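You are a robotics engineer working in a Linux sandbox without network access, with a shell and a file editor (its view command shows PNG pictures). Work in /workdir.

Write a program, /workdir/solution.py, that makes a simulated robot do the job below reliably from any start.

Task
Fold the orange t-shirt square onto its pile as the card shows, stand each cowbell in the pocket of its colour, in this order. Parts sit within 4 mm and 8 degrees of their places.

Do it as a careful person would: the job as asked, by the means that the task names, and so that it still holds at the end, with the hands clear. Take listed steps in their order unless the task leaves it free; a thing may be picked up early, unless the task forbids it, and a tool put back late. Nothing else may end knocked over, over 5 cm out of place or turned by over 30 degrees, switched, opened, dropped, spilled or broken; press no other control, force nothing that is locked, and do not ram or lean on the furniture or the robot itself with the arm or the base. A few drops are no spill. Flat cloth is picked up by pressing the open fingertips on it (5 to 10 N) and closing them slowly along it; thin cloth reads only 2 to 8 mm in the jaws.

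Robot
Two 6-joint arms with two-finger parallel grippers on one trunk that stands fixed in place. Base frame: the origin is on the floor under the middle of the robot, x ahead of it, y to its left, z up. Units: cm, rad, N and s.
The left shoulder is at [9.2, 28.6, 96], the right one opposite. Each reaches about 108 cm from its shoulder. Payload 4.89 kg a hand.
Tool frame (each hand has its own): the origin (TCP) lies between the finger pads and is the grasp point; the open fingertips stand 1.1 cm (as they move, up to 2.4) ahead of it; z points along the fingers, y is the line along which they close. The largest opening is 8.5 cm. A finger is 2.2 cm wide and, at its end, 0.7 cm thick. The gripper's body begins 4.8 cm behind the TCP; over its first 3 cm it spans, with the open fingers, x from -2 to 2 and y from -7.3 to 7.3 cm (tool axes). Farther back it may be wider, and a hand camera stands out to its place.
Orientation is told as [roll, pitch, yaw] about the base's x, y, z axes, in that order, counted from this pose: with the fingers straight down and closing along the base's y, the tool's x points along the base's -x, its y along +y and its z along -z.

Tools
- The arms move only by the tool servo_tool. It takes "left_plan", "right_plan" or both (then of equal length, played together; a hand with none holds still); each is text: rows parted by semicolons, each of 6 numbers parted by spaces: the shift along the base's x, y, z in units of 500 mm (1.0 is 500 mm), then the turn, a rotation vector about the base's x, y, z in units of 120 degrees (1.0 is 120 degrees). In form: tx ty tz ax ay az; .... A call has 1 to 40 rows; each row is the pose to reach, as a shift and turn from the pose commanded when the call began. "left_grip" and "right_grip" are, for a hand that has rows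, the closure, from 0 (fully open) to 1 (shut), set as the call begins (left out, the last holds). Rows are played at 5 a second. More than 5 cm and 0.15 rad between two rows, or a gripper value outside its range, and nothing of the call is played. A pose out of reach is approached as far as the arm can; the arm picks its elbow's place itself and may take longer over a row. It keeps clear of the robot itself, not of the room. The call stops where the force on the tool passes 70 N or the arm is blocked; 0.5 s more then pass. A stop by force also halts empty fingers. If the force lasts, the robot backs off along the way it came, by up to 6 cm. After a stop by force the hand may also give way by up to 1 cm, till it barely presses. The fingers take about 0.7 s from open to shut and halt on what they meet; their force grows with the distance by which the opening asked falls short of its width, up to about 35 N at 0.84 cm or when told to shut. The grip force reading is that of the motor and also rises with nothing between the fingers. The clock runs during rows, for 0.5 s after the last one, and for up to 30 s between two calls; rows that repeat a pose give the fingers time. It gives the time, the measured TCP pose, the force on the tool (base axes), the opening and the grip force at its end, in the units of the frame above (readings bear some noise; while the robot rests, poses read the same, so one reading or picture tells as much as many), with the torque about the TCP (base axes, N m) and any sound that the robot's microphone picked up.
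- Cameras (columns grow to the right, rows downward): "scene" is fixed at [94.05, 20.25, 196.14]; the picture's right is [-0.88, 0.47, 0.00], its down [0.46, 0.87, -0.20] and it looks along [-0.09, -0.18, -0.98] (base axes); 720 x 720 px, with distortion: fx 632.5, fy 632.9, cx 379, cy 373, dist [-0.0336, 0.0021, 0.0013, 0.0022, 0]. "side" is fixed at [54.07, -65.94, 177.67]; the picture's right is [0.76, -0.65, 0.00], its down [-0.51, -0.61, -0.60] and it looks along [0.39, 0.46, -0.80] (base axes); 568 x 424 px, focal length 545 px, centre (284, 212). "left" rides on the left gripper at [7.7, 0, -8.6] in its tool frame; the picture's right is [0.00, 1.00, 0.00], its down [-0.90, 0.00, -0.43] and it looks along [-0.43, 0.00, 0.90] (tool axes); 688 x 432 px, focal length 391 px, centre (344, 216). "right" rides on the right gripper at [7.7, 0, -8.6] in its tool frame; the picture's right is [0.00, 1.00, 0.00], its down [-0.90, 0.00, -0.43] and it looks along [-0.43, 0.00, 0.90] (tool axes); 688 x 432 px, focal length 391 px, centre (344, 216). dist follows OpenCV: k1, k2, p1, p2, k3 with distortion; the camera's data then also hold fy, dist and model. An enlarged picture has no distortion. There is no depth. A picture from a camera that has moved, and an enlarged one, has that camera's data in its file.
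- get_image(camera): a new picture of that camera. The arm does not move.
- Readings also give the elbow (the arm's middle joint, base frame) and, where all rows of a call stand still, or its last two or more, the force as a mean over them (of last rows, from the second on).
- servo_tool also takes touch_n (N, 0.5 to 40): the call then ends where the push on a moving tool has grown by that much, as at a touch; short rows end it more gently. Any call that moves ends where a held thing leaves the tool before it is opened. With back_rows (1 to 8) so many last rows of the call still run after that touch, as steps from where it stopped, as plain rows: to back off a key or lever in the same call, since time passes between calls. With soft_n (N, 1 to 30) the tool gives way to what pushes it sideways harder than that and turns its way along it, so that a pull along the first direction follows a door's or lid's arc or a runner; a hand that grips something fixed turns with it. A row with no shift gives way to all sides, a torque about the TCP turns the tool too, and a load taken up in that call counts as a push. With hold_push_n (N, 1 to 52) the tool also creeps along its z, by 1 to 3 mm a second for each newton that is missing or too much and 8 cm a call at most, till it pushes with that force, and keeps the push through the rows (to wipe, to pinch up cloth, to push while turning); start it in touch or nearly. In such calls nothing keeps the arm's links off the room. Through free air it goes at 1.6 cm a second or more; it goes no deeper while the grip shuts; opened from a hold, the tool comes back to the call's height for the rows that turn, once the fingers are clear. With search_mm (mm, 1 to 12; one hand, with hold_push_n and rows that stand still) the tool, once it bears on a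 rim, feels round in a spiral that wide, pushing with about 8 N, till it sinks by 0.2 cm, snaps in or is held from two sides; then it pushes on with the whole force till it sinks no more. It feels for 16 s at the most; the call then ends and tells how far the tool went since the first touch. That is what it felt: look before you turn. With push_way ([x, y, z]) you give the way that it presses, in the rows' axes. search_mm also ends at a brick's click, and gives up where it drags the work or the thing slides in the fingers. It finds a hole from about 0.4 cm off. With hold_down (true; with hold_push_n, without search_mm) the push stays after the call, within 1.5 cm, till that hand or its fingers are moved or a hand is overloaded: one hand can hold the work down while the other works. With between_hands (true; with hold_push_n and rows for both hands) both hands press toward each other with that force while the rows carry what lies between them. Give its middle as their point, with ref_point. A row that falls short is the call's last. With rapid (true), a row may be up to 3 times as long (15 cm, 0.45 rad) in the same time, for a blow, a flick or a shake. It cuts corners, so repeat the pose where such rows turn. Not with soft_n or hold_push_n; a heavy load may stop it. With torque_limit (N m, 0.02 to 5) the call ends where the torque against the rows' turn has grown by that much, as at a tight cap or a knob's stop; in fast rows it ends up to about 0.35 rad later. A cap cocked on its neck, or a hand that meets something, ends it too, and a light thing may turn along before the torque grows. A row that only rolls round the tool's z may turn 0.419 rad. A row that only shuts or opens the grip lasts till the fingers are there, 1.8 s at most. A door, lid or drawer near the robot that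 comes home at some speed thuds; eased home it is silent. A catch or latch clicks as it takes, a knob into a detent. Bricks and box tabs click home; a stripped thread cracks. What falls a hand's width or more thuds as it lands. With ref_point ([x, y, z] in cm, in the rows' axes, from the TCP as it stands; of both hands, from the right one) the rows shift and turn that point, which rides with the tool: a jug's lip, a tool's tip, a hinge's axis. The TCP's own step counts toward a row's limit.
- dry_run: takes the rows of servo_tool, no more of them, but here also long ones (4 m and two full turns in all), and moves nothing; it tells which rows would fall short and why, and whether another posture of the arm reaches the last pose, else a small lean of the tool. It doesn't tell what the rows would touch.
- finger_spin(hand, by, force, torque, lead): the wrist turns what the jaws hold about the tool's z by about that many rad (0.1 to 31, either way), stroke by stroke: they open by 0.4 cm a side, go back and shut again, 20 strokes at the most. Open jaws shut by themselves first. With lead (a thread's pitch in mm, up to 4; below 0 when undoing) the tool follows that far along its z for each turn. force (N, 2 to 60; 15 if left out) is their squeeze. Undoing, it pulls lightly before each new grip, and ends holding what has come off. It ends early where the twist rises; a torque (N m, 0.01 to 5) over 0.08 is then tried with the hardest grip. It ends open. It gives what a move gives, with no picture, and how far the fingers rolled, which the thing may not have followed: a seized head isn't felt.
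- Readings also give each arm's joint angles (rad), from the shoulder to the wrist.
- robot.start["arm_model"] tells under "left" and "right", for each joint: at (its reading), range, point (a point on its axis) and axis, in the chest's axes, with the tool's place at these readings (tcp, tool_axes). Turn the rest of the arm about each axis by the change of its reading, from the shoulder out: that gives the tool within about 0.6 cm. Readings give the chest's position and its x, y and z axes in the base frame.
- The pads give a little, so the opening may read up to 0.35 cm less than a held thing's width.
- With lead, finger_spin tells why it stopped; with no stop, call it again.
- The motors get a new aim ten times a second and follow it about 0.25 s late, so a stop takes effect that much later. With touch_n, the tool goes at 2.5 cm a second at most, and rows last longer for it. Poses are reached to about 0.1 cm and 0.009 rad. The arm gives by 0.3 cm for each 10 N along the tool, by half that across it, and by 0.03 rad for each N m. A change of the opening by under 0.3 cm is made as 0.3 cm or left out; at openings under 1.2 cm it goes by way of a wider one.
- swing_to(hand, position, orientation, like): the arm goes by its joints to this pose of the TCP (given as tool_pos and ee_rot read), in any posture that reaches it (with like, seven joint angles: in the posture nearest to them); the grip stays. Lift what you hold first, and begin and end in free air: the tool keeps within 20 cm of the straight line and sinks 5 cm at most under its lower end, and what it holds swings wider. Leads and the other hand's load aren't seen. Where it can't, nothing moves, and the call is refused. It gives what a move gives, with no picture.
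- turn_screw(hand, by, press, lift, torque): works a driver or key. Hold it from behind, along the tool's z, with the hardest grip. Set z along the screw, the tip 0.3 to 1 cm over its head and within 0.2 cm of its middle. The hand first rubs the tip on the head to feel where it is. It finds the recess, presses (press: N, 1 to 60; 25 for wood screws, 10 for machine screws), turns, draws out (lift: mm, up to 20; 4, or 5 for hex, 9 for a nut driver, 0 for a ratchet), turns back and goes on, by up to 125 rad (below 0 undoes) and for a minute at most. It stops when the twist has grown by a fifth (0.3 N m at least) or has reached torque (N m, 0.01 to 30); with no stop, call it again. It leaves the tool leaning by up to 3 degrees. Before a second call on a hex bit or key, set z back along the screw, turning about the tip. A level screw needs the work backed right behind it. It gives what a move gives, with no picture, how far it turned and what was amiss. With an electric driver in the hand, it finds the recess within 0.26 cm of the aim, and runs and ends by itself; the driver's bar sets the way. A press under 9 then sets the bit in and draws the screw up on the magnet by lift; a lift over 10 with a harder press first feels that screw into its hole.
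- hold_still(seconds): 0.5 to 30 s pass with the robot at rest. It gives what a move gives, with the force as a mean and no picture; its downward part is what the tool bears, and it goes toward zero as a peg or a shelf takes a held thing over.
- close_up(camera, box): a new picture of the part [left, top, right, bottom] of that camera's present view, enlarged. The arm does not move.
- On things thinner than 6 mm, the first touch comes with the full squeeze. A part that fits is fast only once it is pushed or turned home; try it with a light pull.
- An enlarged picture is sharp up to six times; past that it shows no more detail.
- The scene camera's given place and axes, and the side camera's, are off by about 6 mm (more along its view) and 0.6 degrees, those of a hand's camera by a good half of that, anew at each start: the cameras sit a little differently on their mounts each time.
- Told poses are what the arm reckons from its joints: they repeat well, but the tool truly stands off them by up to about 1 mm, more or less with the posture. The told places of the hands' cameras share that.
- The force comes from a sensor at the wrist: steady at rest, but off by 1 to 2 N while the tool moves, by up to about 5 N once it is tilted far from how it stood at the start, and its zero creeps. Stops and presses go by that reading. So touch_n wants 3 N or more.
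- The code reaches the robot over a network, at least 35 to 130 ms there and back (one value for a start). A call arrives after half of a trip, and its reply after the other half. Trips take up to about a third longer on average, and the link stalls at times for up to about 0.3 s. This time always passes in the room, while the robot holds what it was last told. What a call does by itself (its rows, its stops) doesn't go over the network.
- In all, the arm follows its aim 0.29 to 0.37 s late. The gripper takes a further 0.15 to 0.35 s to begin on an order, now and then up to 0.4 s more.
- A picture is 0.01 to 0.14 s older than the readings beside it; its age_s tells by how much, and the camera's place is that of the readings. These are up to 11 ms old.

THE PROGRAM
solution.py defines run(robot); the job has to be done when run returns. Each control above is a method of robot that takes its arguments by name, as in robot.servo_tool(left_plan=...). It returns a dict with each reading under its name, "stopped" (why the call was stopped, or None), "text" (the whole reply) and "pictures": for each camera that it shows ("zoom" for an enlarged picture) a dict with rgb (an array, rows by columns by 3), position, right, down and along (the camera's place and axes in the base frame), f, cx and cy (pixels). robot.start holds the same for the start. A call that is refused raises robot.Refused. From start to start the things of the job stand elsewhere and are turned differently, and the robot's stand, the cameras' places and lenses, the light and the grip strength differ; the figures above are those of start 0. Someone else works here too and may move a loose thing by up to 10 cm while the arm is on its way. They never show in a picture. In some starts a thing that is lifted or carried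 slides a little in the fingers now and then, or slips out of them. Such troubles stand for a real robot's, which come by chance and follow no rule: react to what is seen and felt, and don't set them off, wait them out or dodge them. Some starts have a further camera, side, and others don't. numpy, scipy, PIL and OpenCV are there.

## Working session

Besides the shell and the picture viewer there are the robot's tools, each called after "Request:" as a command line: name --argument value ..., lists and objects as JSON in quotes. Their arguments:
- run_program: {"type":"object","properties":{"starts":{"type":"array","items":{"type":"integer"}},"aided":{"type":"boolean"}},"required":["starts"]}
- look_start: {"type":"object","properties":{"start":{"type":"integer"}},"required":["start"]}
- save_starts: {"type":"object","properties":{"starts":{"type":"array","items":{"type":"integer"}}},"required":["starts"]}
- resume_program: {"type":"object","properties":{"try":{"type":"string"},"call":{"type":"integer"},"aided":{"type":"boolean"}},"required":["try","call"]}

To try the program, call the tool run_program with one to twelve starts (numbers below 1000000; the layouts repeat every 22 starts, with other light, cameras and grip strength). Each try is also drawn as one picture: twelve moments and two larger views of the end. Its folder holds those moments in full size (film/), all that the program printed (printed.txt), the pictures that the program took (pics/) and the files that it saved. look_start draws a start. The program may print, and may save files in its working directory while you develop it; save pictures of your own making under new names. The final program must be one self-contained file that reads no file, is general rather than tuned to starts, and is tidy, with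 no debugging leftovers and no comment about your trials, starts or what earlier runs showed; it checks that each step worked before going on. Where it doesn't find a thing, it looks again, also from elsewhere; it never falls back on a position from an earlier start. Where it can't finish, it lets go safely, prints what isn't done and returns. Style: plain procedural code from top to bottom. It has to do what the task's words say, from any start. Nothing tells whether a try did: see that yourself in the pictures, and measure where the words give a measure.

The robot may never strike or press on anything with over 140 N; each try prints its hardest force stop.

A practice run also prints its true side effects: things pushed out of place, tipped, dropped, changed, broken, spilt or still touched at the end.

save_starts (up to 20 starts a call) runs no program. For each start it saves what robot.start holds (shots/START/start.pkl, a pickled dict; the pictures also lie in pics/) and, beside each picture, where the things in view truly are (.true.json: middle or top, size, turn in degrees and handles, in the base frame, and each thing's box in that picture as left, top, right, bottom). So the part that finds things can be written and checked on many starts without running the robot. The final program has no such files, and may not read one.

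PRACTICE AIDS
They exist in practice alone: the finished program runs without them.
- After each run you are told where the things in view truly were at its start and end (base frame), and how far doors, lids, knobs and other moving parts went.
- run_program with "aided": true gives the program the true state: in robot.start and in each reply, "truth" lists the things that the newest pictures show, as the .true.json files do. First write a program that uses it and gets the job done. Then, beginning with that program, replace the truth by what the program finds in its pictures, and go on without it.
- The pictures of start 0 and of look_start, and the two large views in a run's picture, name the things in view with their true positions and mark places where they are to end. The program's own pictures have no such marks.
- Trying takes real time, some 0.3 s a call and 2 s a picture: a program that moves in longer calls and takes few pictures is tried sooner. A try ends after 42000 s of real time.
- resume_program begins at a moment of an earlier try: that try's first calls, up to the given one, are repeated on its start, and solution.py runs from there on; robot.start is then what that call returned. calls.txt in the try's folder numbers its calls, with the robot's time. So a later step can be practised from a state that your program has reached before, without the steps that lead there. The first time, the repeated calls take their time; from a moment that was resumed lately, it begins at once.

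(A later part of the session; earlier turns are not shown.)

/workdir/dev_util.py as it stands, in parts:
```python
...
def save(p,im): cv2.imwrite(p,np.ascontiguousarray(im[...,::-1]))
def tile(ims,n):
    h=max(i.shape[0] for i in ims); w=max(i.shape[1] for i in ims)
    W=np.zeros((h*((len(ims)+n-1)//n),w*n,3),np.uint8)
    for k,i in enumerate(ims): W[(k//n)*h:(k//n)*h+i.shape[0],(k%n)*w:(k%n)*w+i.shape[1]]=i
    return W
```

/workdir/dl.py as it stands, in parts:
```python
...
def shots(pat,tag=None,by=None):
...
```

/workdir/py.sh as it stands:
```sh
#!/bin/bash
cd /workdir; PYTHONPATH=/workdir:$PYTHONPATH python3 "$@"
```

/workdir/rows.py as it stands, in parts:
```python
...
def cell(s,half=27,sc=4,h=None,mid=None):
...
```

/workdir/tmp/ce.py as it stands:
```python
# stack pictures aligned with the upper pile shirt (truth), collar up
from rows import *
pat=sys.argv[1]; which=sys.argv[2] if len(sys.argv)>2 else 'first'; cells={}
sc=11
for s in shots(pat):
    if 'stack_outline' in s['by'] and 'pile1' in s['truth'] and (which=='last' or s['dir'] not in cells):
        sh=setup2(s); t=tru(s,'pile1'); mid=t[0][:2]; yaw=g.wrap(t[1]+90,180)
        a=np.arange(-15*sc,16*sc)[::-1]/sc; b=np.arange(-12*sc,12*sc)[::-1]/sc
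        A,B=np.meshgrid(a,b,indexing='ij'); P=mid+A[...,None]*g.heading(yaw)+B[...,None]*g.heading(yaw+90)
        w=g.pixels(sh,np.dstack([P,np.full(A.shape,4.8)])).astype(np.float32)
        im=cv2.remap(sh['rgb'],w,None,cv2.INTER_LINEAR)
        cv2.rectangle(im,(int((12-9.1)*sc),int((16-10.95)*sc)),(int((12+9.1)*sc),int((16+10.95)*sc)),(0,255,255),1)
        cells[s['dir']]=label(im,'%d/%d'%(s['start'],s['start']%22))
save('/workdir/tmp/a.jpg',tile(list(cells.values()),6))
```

```bash
cd /workdir && grep -n -E 'SURVEY|PICK|CARRIED|EXAMINED|FREE|ASIDE|DRAG|PRINT|held thing|PUSHED|WORKPLACE' runs/025_start1843/log.txt | cut -c1-200
```

```text
2:SURVEY board [14.58, -16.4] 1.52 gol[10.5, -40.2] sil[27.0, -15.5] red[5.2, -34.3] gre[25.0, -38.5] blu[6.4, -16.2] seated 0
4:WORKPLACE [0.0, -35.1, 0.0] -1.0 2.6 pile [17.42, -93.45] -3.01 [10.82, 9.29] {}
9:PICK gold ('left', 0, 2.5, [42.0, -38.5])
10:010 carry_bell<set_aside<free_bell t=27.3 real=83 STOP stopped in row 23 (left hand): the held thing left  | l [41.7, -45.5, 3.4] F[0.2, -0.3, 0.3] w0.00 g22
13:CARRIED gold False {}
14:ASIDE gold True
15:FREE gold True
21:EXAMINED gold [37.8, -49.67] rest 1 floor 0.0 true [37.86, -49.48, 1.1] -145.5 94
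22:SURVEY board [14.58, -16.4] 1.52 gol[37.8, -49.7] LYING1 sil[27.0, -15.5] red[5.2, -34.3] gre[25.0, -38.5] blu[6.4, -16.2] seated 0
27:PICK gold ('left', 25, 3.6, [42.0, -37.0])
34:CARRIED gold True {}
35:ASIDE gold True
36:FREE gold True
38:SURVEY board [14.58, -16.4] 1.52 gol[41.9, -37.8] LYING1 sil[27.0, -15.5] red[5.2, -34.4] gre[25.0, -38.5] blu[6.5, -16.2] seated 0
43:PICK silver ('left', 0, 2.5, [49.5, -16.0])
50:CARRIED silver True {}
51:ASIDE silver True
52:FREE silver True
55:SURVEY board [14.58, -16.35] 1.52 gol[41.9, -37.7] LYING1 sil[49.4, -16.3] red[5.2, -34.3] gre[25.0, -38.5] blu[6.5, -16.2] seated 0
60:PICK red ('left', 0, 2.5, [49.5, -31.0])
67:CARRIED red True {}
68:ASIDE red True
69:FREE red True
72:SURVEY board [14.58, -16.42] 1.52 gol[41.9, -37.8] LYING1 sil[49.4, -16.3] red[49.4, -31.4] gre[25.0, -38.5] blu[6.5, -16.2] seated 0
77:PICK green ('left', 0, 2.5, [49.5, -23.5])
84:CARRIED green True {}
85:ASIDE green True
86:FREE green True
89:SURVEY board [14.58, -16.37] 1.52 gol[41.9, -37.7] LYING1 sil[49.5, -16.3] red[49.4, -31.4] gre[49.4, -24.0] blu[6.5, -16.2] seated 0
94:PICK blue ('left', 0, 2.5, [4.5, -5.5])
101:CARRIED blue True {}
102:ASIDE blue True
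103:FREE blue True
106:SURVEY board [14.58, -16.37] 1.52 gol[41.9, -37.7] LYING1 sil[49.4, -16.3] red[49.4, -31.5] gre[49.3, -24.0] blu[4.4, -5.8] seated 0
117:SURVEY board [42.28, -16.49] 1.2 gol[41.9, -37.8] LYING1 sil[49.1, -16.1] red[49.1, -31.0] gre[49.2, -23.8] blu[4.4, -5.9] seated 0
194:PUSHED [17.39, -93.19] [16.08, -93.14] -2.66 [10.71, 9.19] pile0 [17.7, -93.1, 1.0] -6 pile1 [16.7, -92.9, 3.1] -4 {'centre': [14.8, -92.6, 5.6], 'corners': [[4.7, -99.1, 5.9], [24.7, -102.3, 4.3]
198:SURVEY board [42.28, -16.48] 1.2 gol[41.9, -37.8] LYING1 sil[49.1, -16.1] red[49.1, -31.0] gre[49.2, -23.8] blu[4.3, -5.9] seated 0
209:SURVEY board [14.58, -17.03] 1.68 gol[41.9, -37.7] LYING1 sil[49.5, -16.3] red[49.4, -31.4] gre[49.4, -24.0] blu[4.4, -5.8] seated 0
214:PICK gold ('left', 0, 3.6, [4.5, -17.5])
221:CARRIED gold True {}
222:ASIDE gold True
223:FREE gold True
226:SURVEY board [14.55, -17.0] 1.68 gol[4.4, -17.9] LYING1 sil[49.4, -16.4] red[49.4, -31.4] gre[49.4, -24.0] blu[4.3, -5.8] seated 0
231:PICK gold ('left', 38, 3.6, [4.5, -17.5])
238:CARRIED gold True {}
239:ASIDE gold True
240:FREE gold True
243:SURVEY board [14.58, -17.03] 2.0 gol[4.4, -17.8] sil[49.4, -16.3] red[49.4, -31.4] gre[49.3, -24.0] blu[4.4, -5.9] seated 0
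248:PICK gold ('left', 0, 2.5, [15.0, -27.8])
256:CARRIED gold True {'into_pocket': True}
259:SURVEY board [14.58, -17.03] 1.68 gol[14.9, -27.8] sil[49.4, -16.3] red[49.4, -31.4] gre[49.4, -24.0] blu[4.3, -5.8] seated 1
264:PICK silver ('left', 1, 2.5, [14.7, -22.4])
272:CARRIED silver True {'into_pocket': True}
275:SURVEY board [14.58, -17.0] 1.68 gol[14.9, -27.8] sil[14.7, -22.4] red[49.4, -31.4] gre[49.3, -24.0] blu[4.4, -5.8] seated 2
280:PICK red ('left', 0, 2.5, [14.6, -17.0])
288:CARRIED red True {'into_pocket': True}
291:SURVEY board [14.58, -17.03] 2.0 red[14.6, -17.0] gol[15.0, -27.8] sil[14.8, -22.4] gre[49.4, -24.0] blu[4.4, -5.8] seated 3
296:PICK green ('left', 0, 2.5, [14.4, -11.6])
320:CARRIED green True {'into_pocket': True}
322:SURVEY board [14.58, -17.03] 1.68 gre[14.4, -11.6] red[14.6, -17.0] gol[14.9, -27.8] sil[14.7, -22.4] blu[4.3, -5.9] seated 4
327:PICK blue ('left', 0, 2.5, [14.3, -6.2])
328:291 carry_bell<advance_bells<seat_bells t=740.8 real=4589 STOP stopped in row 6 (left hand): the held thing left  ['heard: thud'] | l [8.6, -5.8, 7.1] F[0.7, -0.4, 0.3] w0.00 g21
331:CARRIED blue False {'into_pocket': True}
340:EXAMINED blue [13.7, -5.92] rest 1 floor 0.0 true [-17.94, 0.17, -68.3] 2.5 94
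341:SURVEY board [14.62, -17.05] 1.68 gre[14.5, -11.7] red[14.6, -17.0] gol[14.9, -27.8] sil[14.8, -22.4] blu[13.7, -5.9] LYING1 seated 4
342:ASIDE blue False
347:PICK green ('left', 0, 2.5, [25.5, -11.5])
354:CARRIED green True {}
355:ASIDE green True
356:FREE blue True
362:EXAMINED blue [14.44, -5.05] rest 0 floor 2.1 true [-17.94, 0.17, -68.3] 2.5 94
363:SURVEY board [14.62, -17.05] 2.0 red[14.6, -17.0] gol[15.0, -27.8] sil[14.8, -22.4] gre[25.4, -12.0] blu[14.4, -5.1] seated 3
371:PICK blue None
372:CARRIED blue False {'into_pocket': True}
381:EXAMINED blue [13.67, -5.86] rest 1 floor 0.0 true [-17.94, 0.17, -68.3] 2.5 94
382:SURVEY board [14.58, -17.03] 1.68 red[14.6, -17.0] gol[14.9, -27.8] sil[14.7, -22.4] gre[25.4, -12.0] blu[13.7, -5.9] LYING1 seated 3
383:ASIDE blue False
388:DRAGBELL blue True
389:FREE blue True
396:EXAMINED blue [35.42, -4.4] rest 0 floor 2.1 true [-17.94, 0.17, -68.3] 2.5 94
397:SURVEY board [27.65, -13.12] -43.0 red[27.7, -13.1] gol[20.3, -21.0] sil[24.0, -17.1] gre[33.2, -15.4] blu[35.4, -4.4] seated 3
402:PICK red ('left', 1, 2.5, [31.5, -23.5])
409:CARRIED red True {}
410:ASIDE red True
411:FREE red True
418:EXAMINED blue [35.3, -4.05] rest 0 floor 2.1 true [-17.94, 0.17, -68.3] 2.5 94
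419:SURVEY board [27.67, -13.12] -43.0 gol[20.3, -21.0] sil[24.0, -17.1] red[31.3, -24.1] gre[33.3, -15.4] blu[35.3, -4.1] seated 2
424:PICK gold ('left', 0, 2.5, [25.5, -31.0])
431:CARRIED gold True {}
432:ASIDE gold True
433:FREE gold True
440:EXAMINED blue [34.55, -5.48] rest 1 floor 2.1 true [-17.94, 0.17, -68.3] 2.5 94
441:SURVEY board [27.58, -13.25] -43.0 sil[23.9, -17.2] gol[25.3, -31.4] red[31.3, -24.1] gre[33.3, -15.4] blu[34.5, -5.5] LYING1 seated 1
446:PICK silver ('left', 0, 2.5, [40.5, -20.5])
453:CARRIED silver True {}
454:ASIDE silver True
455:FREE silver True
462:EXAMINED blue [35.26, -4.73] rest 0 floor 2.1 true [-17.94, 0.17, -68.3] 2.5 94
463:SURVEY board [27.48, -13.35] -43.0 gol[25.3, -31.4] sil[40.2, -21.0] red[31.2, -24.1] gre[33.3, -15.5] blu[35.3, -4.7] seated 0
468:PICK green ('left', 0, 2.5, [42.0, -13.0])
475:CARRIED green True {}
476:ASIDE green True
477:FREE green True
485:EXAMINED blue [35.03, -4.3] rest 0 floor 2.1 true [-17.94, 0.17, -68.3] 2.5 94
486:SURVEY board [27.45, -13.33] -43.0 gol[25.3, -31.3] sil[40.2, -21.0] red[31.3, -24.1] gre[42.0, -13.5] blu[35.0, -4.3] seated 0
494:PICK blue None
495:CARRIED blue False {}
496:ASIDE blue True
497:FREE blue True
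505:EXAMINED blue [35.08, -4.31] rest 0 floor 2.1 true [-17.94, 0.17, -68.3] 2.5 94
506:SURVEY board [27.4, -13.3] -43.0 gol[25.3, -31.4] sil[40.2, -21.1] red[31.3, -24.1] gre[42.1, -13.6] blu[35.1, -4.3] seated 0
514:PICK blue None
515:CARRIED blue False {}
516:ASIDE blue True
517:FREE blue True
525:EXAMINED blue [35.03, -4.28] rest 0 floor 2.1 true [-17.94, 0.17, -68.3] 2.5 94
526:SURVEY board [27.45, -13.33] -43.0 gol[25.4, -31.4] sil[40.3, -21.0] red[31.3, -24.1] gre[42.0, -13.6] blu[35.0, -4.3] seated 0
534:PICK blue None
535:CARRIED blue False {}
536:ASIDE blue True
537:FREE blue True
544:EXAMINED blue [34.25, -5.6] rest 1 floor 2.1 true [-17.94, 0.17, -68.3] 2.5 94
545:SURVEY board [27.43, -13.33] -43.0 gol[25.3, -31.4] sil[40.3, -21.0] red[31.3, -24.1] gre[42.1, -13.6] blu[34.3, -5.6] LYING1 seated 0
553:PICK blue None
554:CARRIED blue False {}
555:ASIDE blue True
556:FREE blue True
563:EXAMINED blue [35.13, -4.67] rest 0 floor 2.1 true [-17.94, 0.17, -68.3] 2.5 94
564:SURVEY board [27.45, -13.33] -43.0 gol[25.3, -31.4] sil[40.3, -21.0] red[31.2, -24.0] gre[42.0, -13.5] blu[35.1, -4.7] seated 0
572:PICK blue None
573:CARRIED blue False {}
574:ASIDE blue True
575:FREE blue True
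582:EXAMINED blue [34.27, -5.64] rest 1 floor 2.1 true [-17.94, 0.17, -68.3] 2.5 94
583:SURVEY board [27.43, -13.35] -43.0 gol[25.3, -31.4] sil[40.3, -21.0] red[31.3, -24.1] gre[42.0, -13.5] blu[34.3, -5.6] LYING1 seated 0
590:PICK blue None
591:CARRIED blue False {}
592:ASIDE blue True
593:FREE blue True
600:EXAMINED blue [34.32, -5.67] rest 1 floor 2.1 true [-17.94, 0.17, -68.3] 2.5 94
601:SURVEY board [27.45, -13.33] -43.0 gol[25.3, -31.4] sil[40.3, -21.0] red[31.3, -24.1] gre[42.1, -13.6] blu[34.3, -5.7] LYING1 seated 0
602:ASIDE blue False
603:FREE blue False
604:PRINT Stopped, because a cowbell is in the way and cannot be moved. Not done: standing the cowbells in their pockets.
```

```bash
cd /workdir && ./py.sh tmp/ce.py '025*' && cp tmp/a.jpg tmp/b.jpg && ./py.sh tmp/ce.py '025*' last && python3 - <<'E'
from PIL import Image
a=Image.open('/workdir/tmp/b.jpg'); b=Image.open('/workdir/tmp/a.jpg'); o=Image.new('RGB',(a.width,a.height+b.height)); o.paste(a,(0,0)); o.paste(b,(0,a.height)); o.save('/workdir/tmp/a.jpg',quality=88)
E
for d in runs/025*; do echo $d; grep -E 'OVERHANG|PUSHED|PRINT' $d/log.txt | cut -c1-125; done; python3 tmp/skew.py '025*' | grep ' S ' | cut -c10-140
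```

```text
runs/025_start1805
OVERHANG [0.93, 1.45, 0.02, 0.37] at [6.24, 10.38] pile0 [13.7, -77.4, 1.0] -8 pile1 [12.7, -77.2, 3.1] -5 {'centre': [11.6, 
PUSHED [16.78, -90.94] [16.39, -90.25] -5.44 [11.06, 9.13] pile0 [17.3, -91.0, 1.0] -8 pile1 [16.2, -90.7, 3.1] -6 {'centre':
runs/025_start1806
OVERHANG [1.7, 1.6, 2.1, 0.6] at [7.6, 10.49] pile0 [11.8, -70.7, 1.0] -2 pile1 [10.8, -71.1, 3.1] 1 {'centre': [11.3, -70.5,
OVERHANG [1.5, 0.8, 2.1, 0.8] at [10.82, -3.72] pile0 [11.8, -70.8, 1.0] -2 pile1 [10.8, -71.3, 3.1] 0 {'centre': [11.2, -70.
PUSHED [13.9, -95.33] [13.65, -96.15] 0.0 [9.5, 9.0] pile0 [13.7, -95.3, 1.0] -3 pile1 [12.6, -95.7, 3.1] -2 {'centre': [13.0
runs/025_start1807
OVERHANG [1.57, -0.1, -0.19, -0.2] at [12.1, -3.63] pile0 [11.5, -68.5, 1.0] -7 pile1 [10.5, -68.3, 3.1] -4 {'centre': [9.8, 
PUSHED [16.35, -97.43] [16.19, -97.21] -4.18 [10.72, 9.25] pile0 [16.2, -97.3, 1.0] -7 pile1 [15.2, -97.1, 3.1] -4 {'centre':
runs/025_start1811
OVERHANG [1.58, -0.45, 0.02, 1.82] at [2.53, -10.74] pile0 [13.3, -71.5, 1.0] -25 pile1 [12.4, -71.9, 3.1] -22 {'centre': [11
OVERHANG [1.47, -0.45, 0.09, 1.78] at [2.15, -10.67] pile0 [13.3, -71.5, 1.0] -25 pile1 [12.4, -71.9, 3.1] -22 {'centre': [11
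OVERHANG [1.47, -0.45, 0.02, 1.78] at [1.91, -10.68] pile0 [13.3, -71.5, 1.0] -25 pile1 [12.4, -71.9, 3.1] -22 {'centre': [11
OVERHANG [1.47, -0.45, 0.09, 1.78] at [2.03, -10.68] pile0 [13.3, -71.5, 1.0] -25 pile1 [12.4, -71.9, 3.1] -22 {'centre': [11
PUSHED [17.53, -91.33] [16.81, -92.13] -21.8 [10.71, 9.1] pile0 [18.0, -90.4, 1.0] -26 pile1 [17.1, -90.8, 3.1] -24 {'centre'
runs/025_start1817
PRINT Stopped, because the shirt has not come to lie spread out. Not done: folding the shirt onto its pile; putting the board
runs/025_start1818
OVERHANG [0.77, 0.54, 0.03, 1.4] at [6.16, -10.45] pile0 [11.6, -82.5, 1.0] 2 pile1 [10.4, -83.1, 3.1] 4 {'centre': [9.2, -83
PUSHED [18.54, -87.24] [17.74, -87.14] 3.01 [10.71, 9.19] pile0 [19.2, -86.5, 1.0] 2 pile1 [18.1, -87.2, 3.1] 5 {'centre': [1
runs/025_start1820
OVERHANG [0.25, -0.15, 1.16, 0.89] at [-1.04, -9.81] pile0 [39.5, -29.0, 1.0] 9 pile1 [38.4, -30.2, 3.1] 12 {'centre': [36.4,
PUSHED [15.61, -89.3] [18.21, -89.3] 11.98 [10.73, 9.1] pile0 [19.7, -88.7, 1.0] -1 pile1 [18.7, -89.1, 3.1] 2 {'centre': [16
runs/025_start1821
OVERHANG [2.24, 0.8, -0.06, 0.35] at [12.65, 2.42] pile0 [12.3, -71.4, 1.0] -6 pile1 [11.2, -71.3, 3.1] -4 {'centre': [9.7, -
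OVERHANG [1.86, 0.79, 0.14, 0.35] at [12.26, 1.23] pile0 [12.2, -71.4, 1.0] -6 pile1 [11.0, -71.4, 3.1] -3 {'centre': [9.6, -
PUSHED [16.54, -93.42] [15.4, -93.1] -4.57 [10.67, 9.11] pile0 [16.3, -93.5, 1.0] -8 pile1 [15.1, -93.2, 3.1] -5 {'centre': [
runs/025_start1829
OVERHANG [0.88, 0.44, 0.62, -0.31] at [1.16, 9.42] pile0 [11.7, -69.3, 1.0] -8 pile1 [10.7, -69.1, 3.1] -5 {'centre': [9.1, -
PUSHED [14.79, -97.37] [14.06, -96.81] -5.57 [10.59, 9.2] pile0 [15.4, -97.6, 1.0] -8 pile1 [14.4, -97.3, 3.1] -6 {'centre': 
runs/025_start1839
OVERHANG [0.66, 0.66, 0.6, -0.58] at [5.74, 10.0] pile0 [13.7, -73.9, 1.0] 18 pile1 [12.7, -75.6, 3.1] 21 {'centre': [10.8, -
PUSHED [21.45, -90.67] [20.38, -89.98] 20.41 [10.76, 9.57] pile0 [22.3, -89.1, 1.0] 17 pile1 [21.1, -90.8, 3.1] 20 {'centre':
runs/025_start1842
OVERHANG [0.69, 0.11, -0.19, 1.74] at [2.64, -10.69] pile0 [39.1, -31.6, 1.0] 9 pile1 [38.0, -33.0, 3.1] 12 {'centre': [37.6,
OVERHANG [0.55, 0.15, -0.15, 1.73] at [2.65, -10.65] pile0 [39.1, -31.6, 1.0] 9 pile1 [38.0, -33.0, 3.1] 12 {'centre': [37.6,
OVERHANG [0.61, 0.15, -0.19, 1.7] at [2.55, -10.61] pile0 [39.1, -31.6, 1.0] 9 pile1 [38.0, -33.0, 3.1] 12 {'centre': [37.6, 
OVERHANG [0.58, 0.15, -0.17, 1.74] at [2.65, -10.64] pile0 [39.1, -31.6, 1.0] 9 pile1 [38.0, -33.0, 3.1] 12 {'centre': [37.6,
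PUSHED [15.56, -89.64] [16.87, -90.26] 11.98 [10.81, 9.12] pile0 [17.8, -88.8, 1.0] 0 pile1 [16.6, -89.3, 3.1] 3 {'centre': [
runs/025_start1843
OVERHANG [-0.09, 0.32, 0.46, 0.41] at [5.01, -9.43] pile0 [11.4, -67.6, 1.0] -6 pile1 [10.4, -67.6, 3.1] -2 {'centre': [8.4, 
PUSHED [17.39, -93.19] [16.08, -93.14] -2.66 [10.71, 9.19] pile0 [17.7, -93.1, 1.0] -6 pile1 [16.7, -92.9, 3.1] -4 {'centre':
PRINT Stopped, because a cowbell is in the way and cannot be moved. Not done: standing the cowbells in their pockets.
  S size 20.6x17.4 off -0.0,+0.3  -3° hem +2.2 -3.5 (mid -0.6 gap 5.7, at 10.6) neck +0.5 at 8.5
  S size 20.7x16.4 off +0.8,+0.3  -2° hem +2.5 -3.2 (mid -0.3 gap 5.7, at 11.4) neck -0.2 at 10.4
  S size 20.4x15.8 off +0.2,-0.4  +1° hem +0.9 -1.4 (mid -0.2 gap 2.3, at 9.7) neck -1.8 at 9.9
  S size 19.6x18.6 off -0.9,-1.2  -3° hem +0.0 -3.9 (mid -1.9 gap 3.9, at 9.4) neck -2.2 at 10.5
  S size 19.8x17.0 off -1.1,+0.2  +6° hem -0.6 -3.8 (mid -2.2 gap 3.2, at 8.1) neck -0.6 at 9.0
  S size 20.4x15.3 off -1.2,-0.7  -3° hem +0.4 -3.2 (mid -1.4 gap 3.6, at 8.6) neck -1.3 at 9.1
  S size 22.4x15.2 off +0.5,-0.9  -3° hem -0.6 -2.4 (mid -1.5 gap 1.7, at 10.9) neck -1.3 at 7.9
  S size 20.9x16.6 off -0.6,-0.4  +3° hem +1.4 -2.8 (mid -0.7 gap 4.2, at 9.3) neck -1.3 at 8.8
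  S size 22.1x16.4 off -0.4,-1.9  -2° hem -0.0 -4.2 (mid -2.1 gap 4.2, at 9.8) neck -2.3 at 8.5
  S size 20.6x17.4 off +0.2,-0.1  +1° hem +1.1 -3.1 (mid -1.0 gap 4.2, at 10.3) neck -1.0 at 9.7
  S size 20.3x16.5 off -1.1,-0.2  +6° hem +0.5 -0.9 (mid -0.2 gap 1.4, at 8.3) neck -0.2 at 8.7
```

View /workdir/tmp/a.jpg

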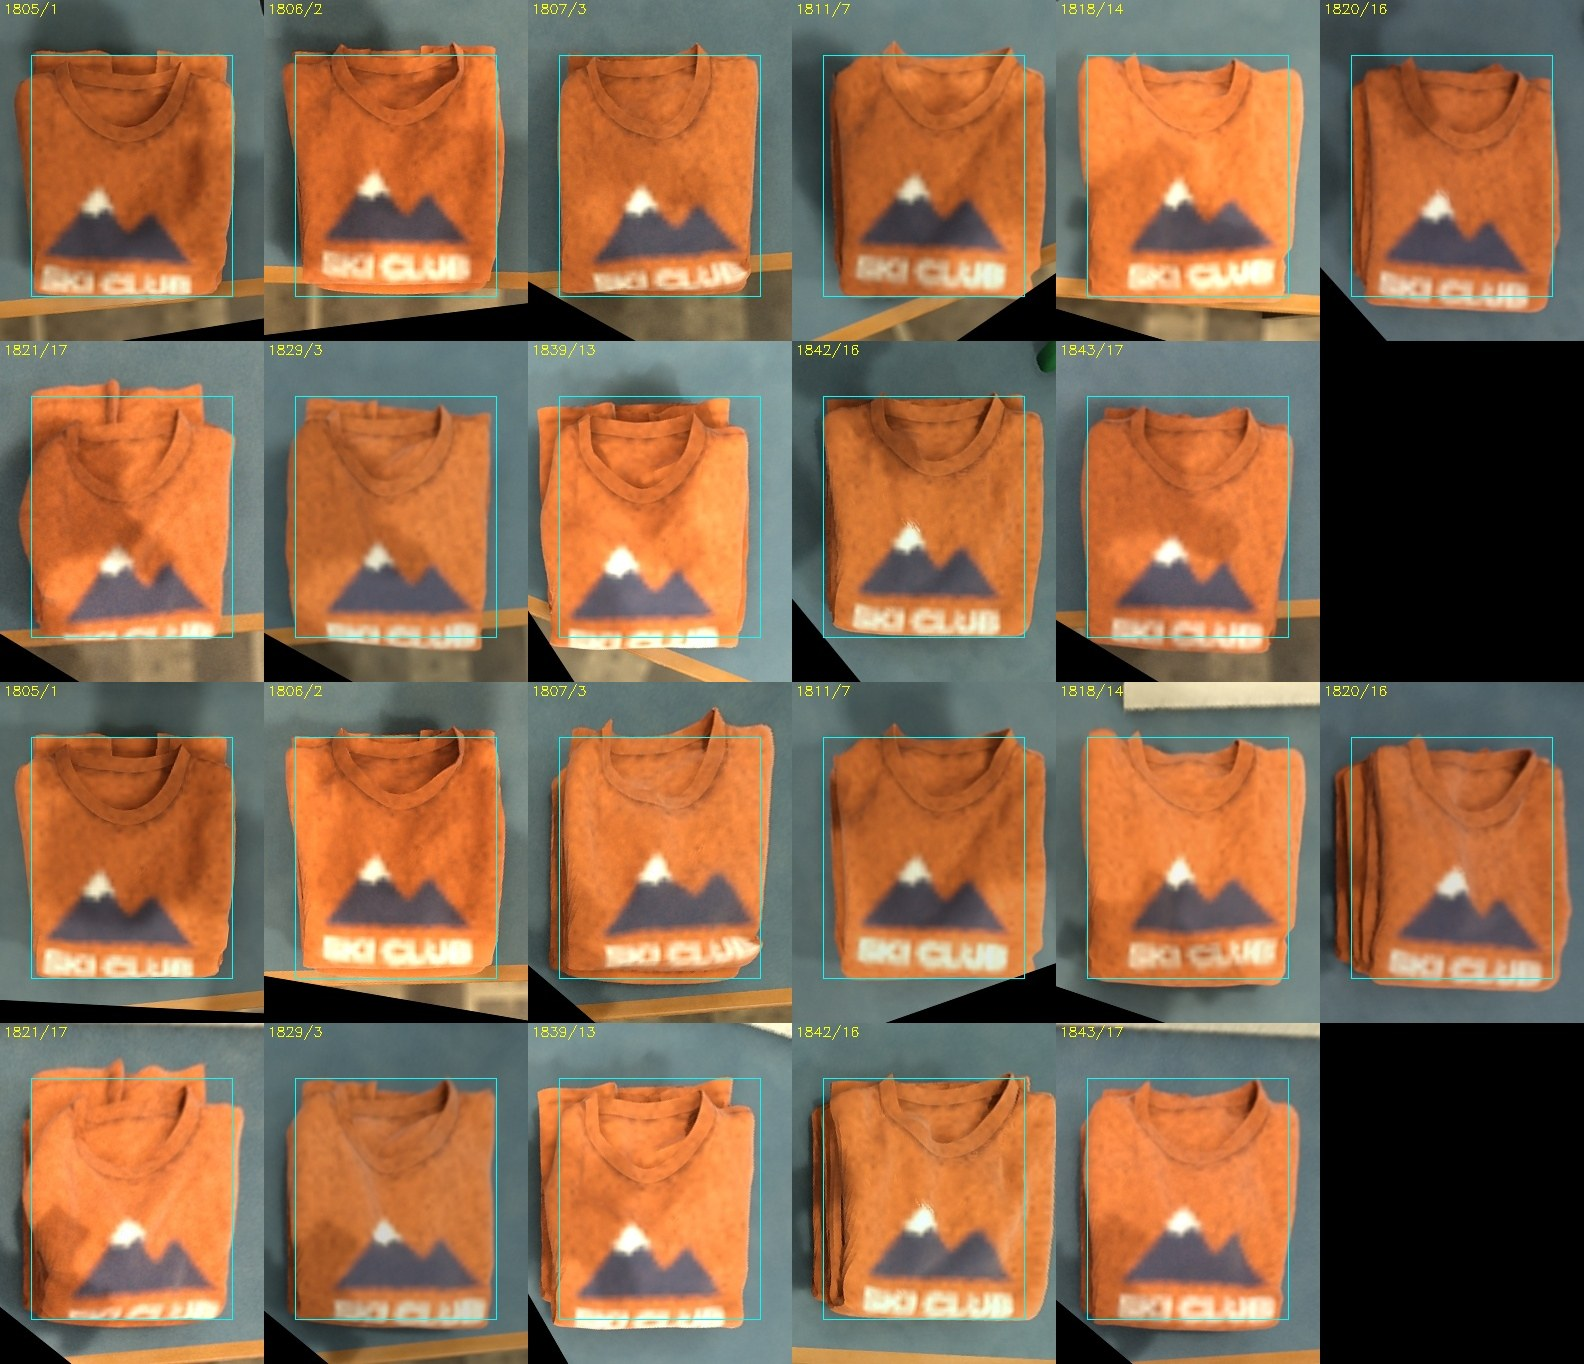

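```bash
cd /workdir && cat > tmp/hp.py <<'E'
from rows import *
out=[]
for s in shots('025*'):
    if s['start'] in (1817,) and 'outline' in s and s['outline'] is not None: out.append(cv2.resize(cell(s,22,9),(396,396)))
    if s['start'] in (1839,) and 'outline' in s and ('see_heap' in s['by'] or 'lay_face' in s['by']): out.append(cv2.resize(cell(s,22,9),(396,396)))
    if s['start']==1806 and 'find_pile' in s['by']: out.append(cv2.resize(cell(s,22,9,3.3),(396,396)))
save('/workdir/tmp/a.jpg',tile(out,4))
E
./py.sh tmp/hp.py; sed -n 84,97p runs/025_start1817/log.txt | cut -c1-230; grep -E '^PILE|FETCHED|PACKET' runs/025_start1806/log.txt | cut -c1-170; grep -h 'PINCH spread' runs/02[1345]*/log.txt | sed -E 's/PINCH spread_shirt<fold_shirt //; s/\[[^]]*\]//g' | sort | uniq -c | sort -k7 | cut -c1-80 | head -70
```

```text
074 travel<look<see_heap t=182.3 real=516   | l [43.5, 7.7, 28.3] F[0.0, 0.1, -0.5] w8.52 g0 | r [21.0, -66.2, 26.8] F[-0.3, 0.3, -0.4] w8.52 g0
076 travel<pinch<spread_shirt t=188.3 real=533   | l [20.9, -58.4, 6.3] F[-0.1, 0.3, 0.4] w5.03 g0 | r [28.1, -76.6, 6.4] F[0.4, 1.5, -2.3] w5.00 g0
077 pinch<spread_shirt<fold_shirt t=190.0 real=574   | l [20.9, -58.3, 0.4] F[0.3, 0.5, 1.4] w5.03 g0 | r [28.3, -76.9, 1.6] F[5.2, 2.4, 16.3] w5.24 g6
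078 pinch<spread_shirt<fold_shirt t=191.2 real=612   | l [20.9, -58.4, 0.4] F[-0.9, 0.6, 4.2] w5.08 g1 | r [28.3, -76.9, 1.7] F[3.6, 2.8, 11.9] w5.20 g4
079 pinch<spread_shirt<fold_shirt t=193.7 real=693   | l [20.9, -58.4, 0.3] F[-0.6, -1.6, 6.9] w0.44 g35 | r [28.0, -76.6, 0.9] F[0.7, 2.0, -2.4] w0.09 g35
080 let_go<pinch<spread_shirt t=195.9 real=766   | l [21.0, -58.4, 0.4] F[-0.2, 0.5, 2.9] w2.99 g0 | r [28.0, -76.7, 1.2] F[0.7, 1.9, -2.2] w2.99 g0
081 let_go<pinch<spread_shirt t=197.4 real=799   | l [20.8, -57.4, 12.1] F[-0.2, 0.0, -0.6] w3.04 g0 | r [26.8, -77.4, 12.9] F[0.9, 1.8, -2.1] w2.99 g0
PINCH spread_shirt<fold_shirt False l [20.9, -58.4, 0.1] lean 15 w3.04 r [28.1, -76.6, 0.2] lean 21 w2.99
082 travel<look<see_heap t=202.1 real=816   | l [43.4, 7.8, 27.1] F[0.5, -0.4, -0.4] w3.04 g0 | r [22.0, -65.4, 26.8] F[0.3, 0.4, -0.5] w8.52 g0
084 travel<pinch<spread_shirt t=208.2 real=841   | l [20.0, -58.6, 6.3] F[0.1, 0.6, 0.3] w5.03 g0 | r [27.9, -75.8, 6.3] F[0.0, 0.5, -1.5] w5.03 g0
085 pinch<spread_shirt<fold_shirt t=209.9 real=887   | l [20.0, -58.6, 0.4] F[0.2, 0.6, 1.9] w5.03 g0 | r [27.8, -75.8, 0.9] F[-2.9, -0.3, 9.1] w5.20 g3
086 pinch<spread_shirt<fold_shirt t=212.0 real=976   | l [19.9, -58.7, 0.4] F[0.2, -0.6, 3.8] w0.48 g35 | r [28.0, -75.9, 0.9] F[1.2, 1.0, 6.2] w0.15 g5
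PINCH spread_shirt<fold_shirt True l [20.0, -58.7, 0.1] lean 15 w0.48 r [27.9, -75.8, 0.2] lean 7 w0.15
087 draw_cloth<spread_shirt<fold_shirt t=219.3 real=1208 STOP stopped in row 34 (right hand): the held thing lef  | l [28.8, -19.3, 7.9] F[-0.5, 1.2, 0.0] w0.48 g35 | r [28.8, -61.4, 7.9] F[1.0, 2.1, -1.9] w0.03 g0
PACKET [11.59, -38.03] 90.57 [10.92, 9.01]
PILE [13.9, -95.33] 0.0 [10.7, 9.0] pile0 [15.2, -94.7, 1.0] -1 pile1 [14.2, -95.1, 3.1] 1
PILE [11.68, -71.33] 0.0 [9.5, 9.0] pile0 [11.8, -70.7, 1.0] -2 pile1 [10.8, -71.1, 3.1] 1
FETCHED [10.38, -71.33] [11.68, -71.33] 0.0 [9.5, 9.0] pile0 [11.8, -70.7, 1.0] -2 pile1 [10.8, -71.1, 3.1] 1
PACKET [11.67, -37.95] 90.0 [10.92, 9.08]
      1 True l  lean 15 w0.53 r  lean 15 w0.20
      1 True l  lean 15 w0.40 r  lean 15 w0.23
      1 True l  lean 15 w0.49 r  lean 15 w0.23
      1 True l  lean 15 w0.61 r  lean 15 w0.23
      2 True l  lean 15 w0.44 r  lean 15 w0.23
      1 True l  lean 15 w0.41 r  lean 15 w0.24
      1 True l  lean 15 w0.44 r  lean 15 w0.24
      1 True l  lean 15 w0.48 r  lean 15 w0.24
      2 True l  lean 15 w0.40 r  lean 15 w0.24
      1 True l  lean 15 w0.43 r  lean 15 w0.26
      1 True l  lean 27 w0.40 r  lean 15 w0.26
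      1 True l  lean 15 w0.39 r  lean 15 w0.27
      1 True l  lean 15 w0.44 r  lean 15 w0.27
      1 True l  lean 15 w0.40 r  lean 15 w0.28
      1 True l  lean 15 w0.44 r  lean 15 w0.28
      1 True l  lean 15 w0.48 r  lean 15 w0.28
      1 True l  lean 15 w0.49 r  lean 15 w0.29
      2 True l  lean 15 w0.43 r  lean 15 w0.29
      2 True l  lean 15 w0.52 r  lean 15 w0.29
      1 True l  lean 15 w0.44 r  lean 15 w0.30
      1 True l  lean 15 w0.43 r  lean 15 w0.31
      1 True l  lean 15 w0.43 r  lean 15 w0.32
      1 True l  lean 15 w0.45 r  lean 15 w0.32
      1 True l  lean 15 w0.56 r  lean 15 w0.32
      1 True l  lean 15 w0.48 r  lean 15 w0.33
      1 True l  lean 15 w0.57 r  lean 15 w0.33
      1 True l  lean 15 w0.32 r  lean 15 w0.36
      1 True l  lean 15 w0.36 r  lean 15 w0.41
      1 True l  lean 15 w0.44 r  lean 15 w0.44
      1 False l  lean 15 w3.05 r  lean 16 w3.00
      1 True l  lean 27 w0.44 r  lean 19 w0.16
      1 True l  lean 33 w0.36 r  lean 19 w0.20
      1 True l  lean 15 w0.48 r  lean 21 w0.16
      1 True l  lean 33 w0.61 r  lean 21 w0.29
      1 True l  lean 27 w0.48 r  lean 21 w0.33
      1 False l  lean 15 w3.04 r  lean 21 w2.99
      1 True l  lean 15 w0.43 r  lean 25 w0.29
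      1 True l  lean 15 w0.46 r  lean 27 w0.30
      1 True l  lean 15 w0.38 r  lean 27 w0.32
      1 True l  lean 15 w0.43 r  lean 27 w0.32
      1 True l  lean 15 w0.43 r  lean 27 w0.35
      1 True l  lean 15 w0.39 r  lean 33 w0.27
      1 True l  lean 15 w0.48 r  lean 33 w0.29
      1 True l  lean 15 w0.53 r  lean 33 w0.31
      1 True l  lean 15 w0.40 r  lean 33 w0.36
      1 True l  lean 15 w0.41 r  lean 39 w0.27
      1 True l  lean 15 w0.43 r  lean 39 w0.36
      1 True l  lean 15 w0.48 r  lean 7 w0.15
      1 True l  lean 15 w0.65 r  lean 7 w0.20
```

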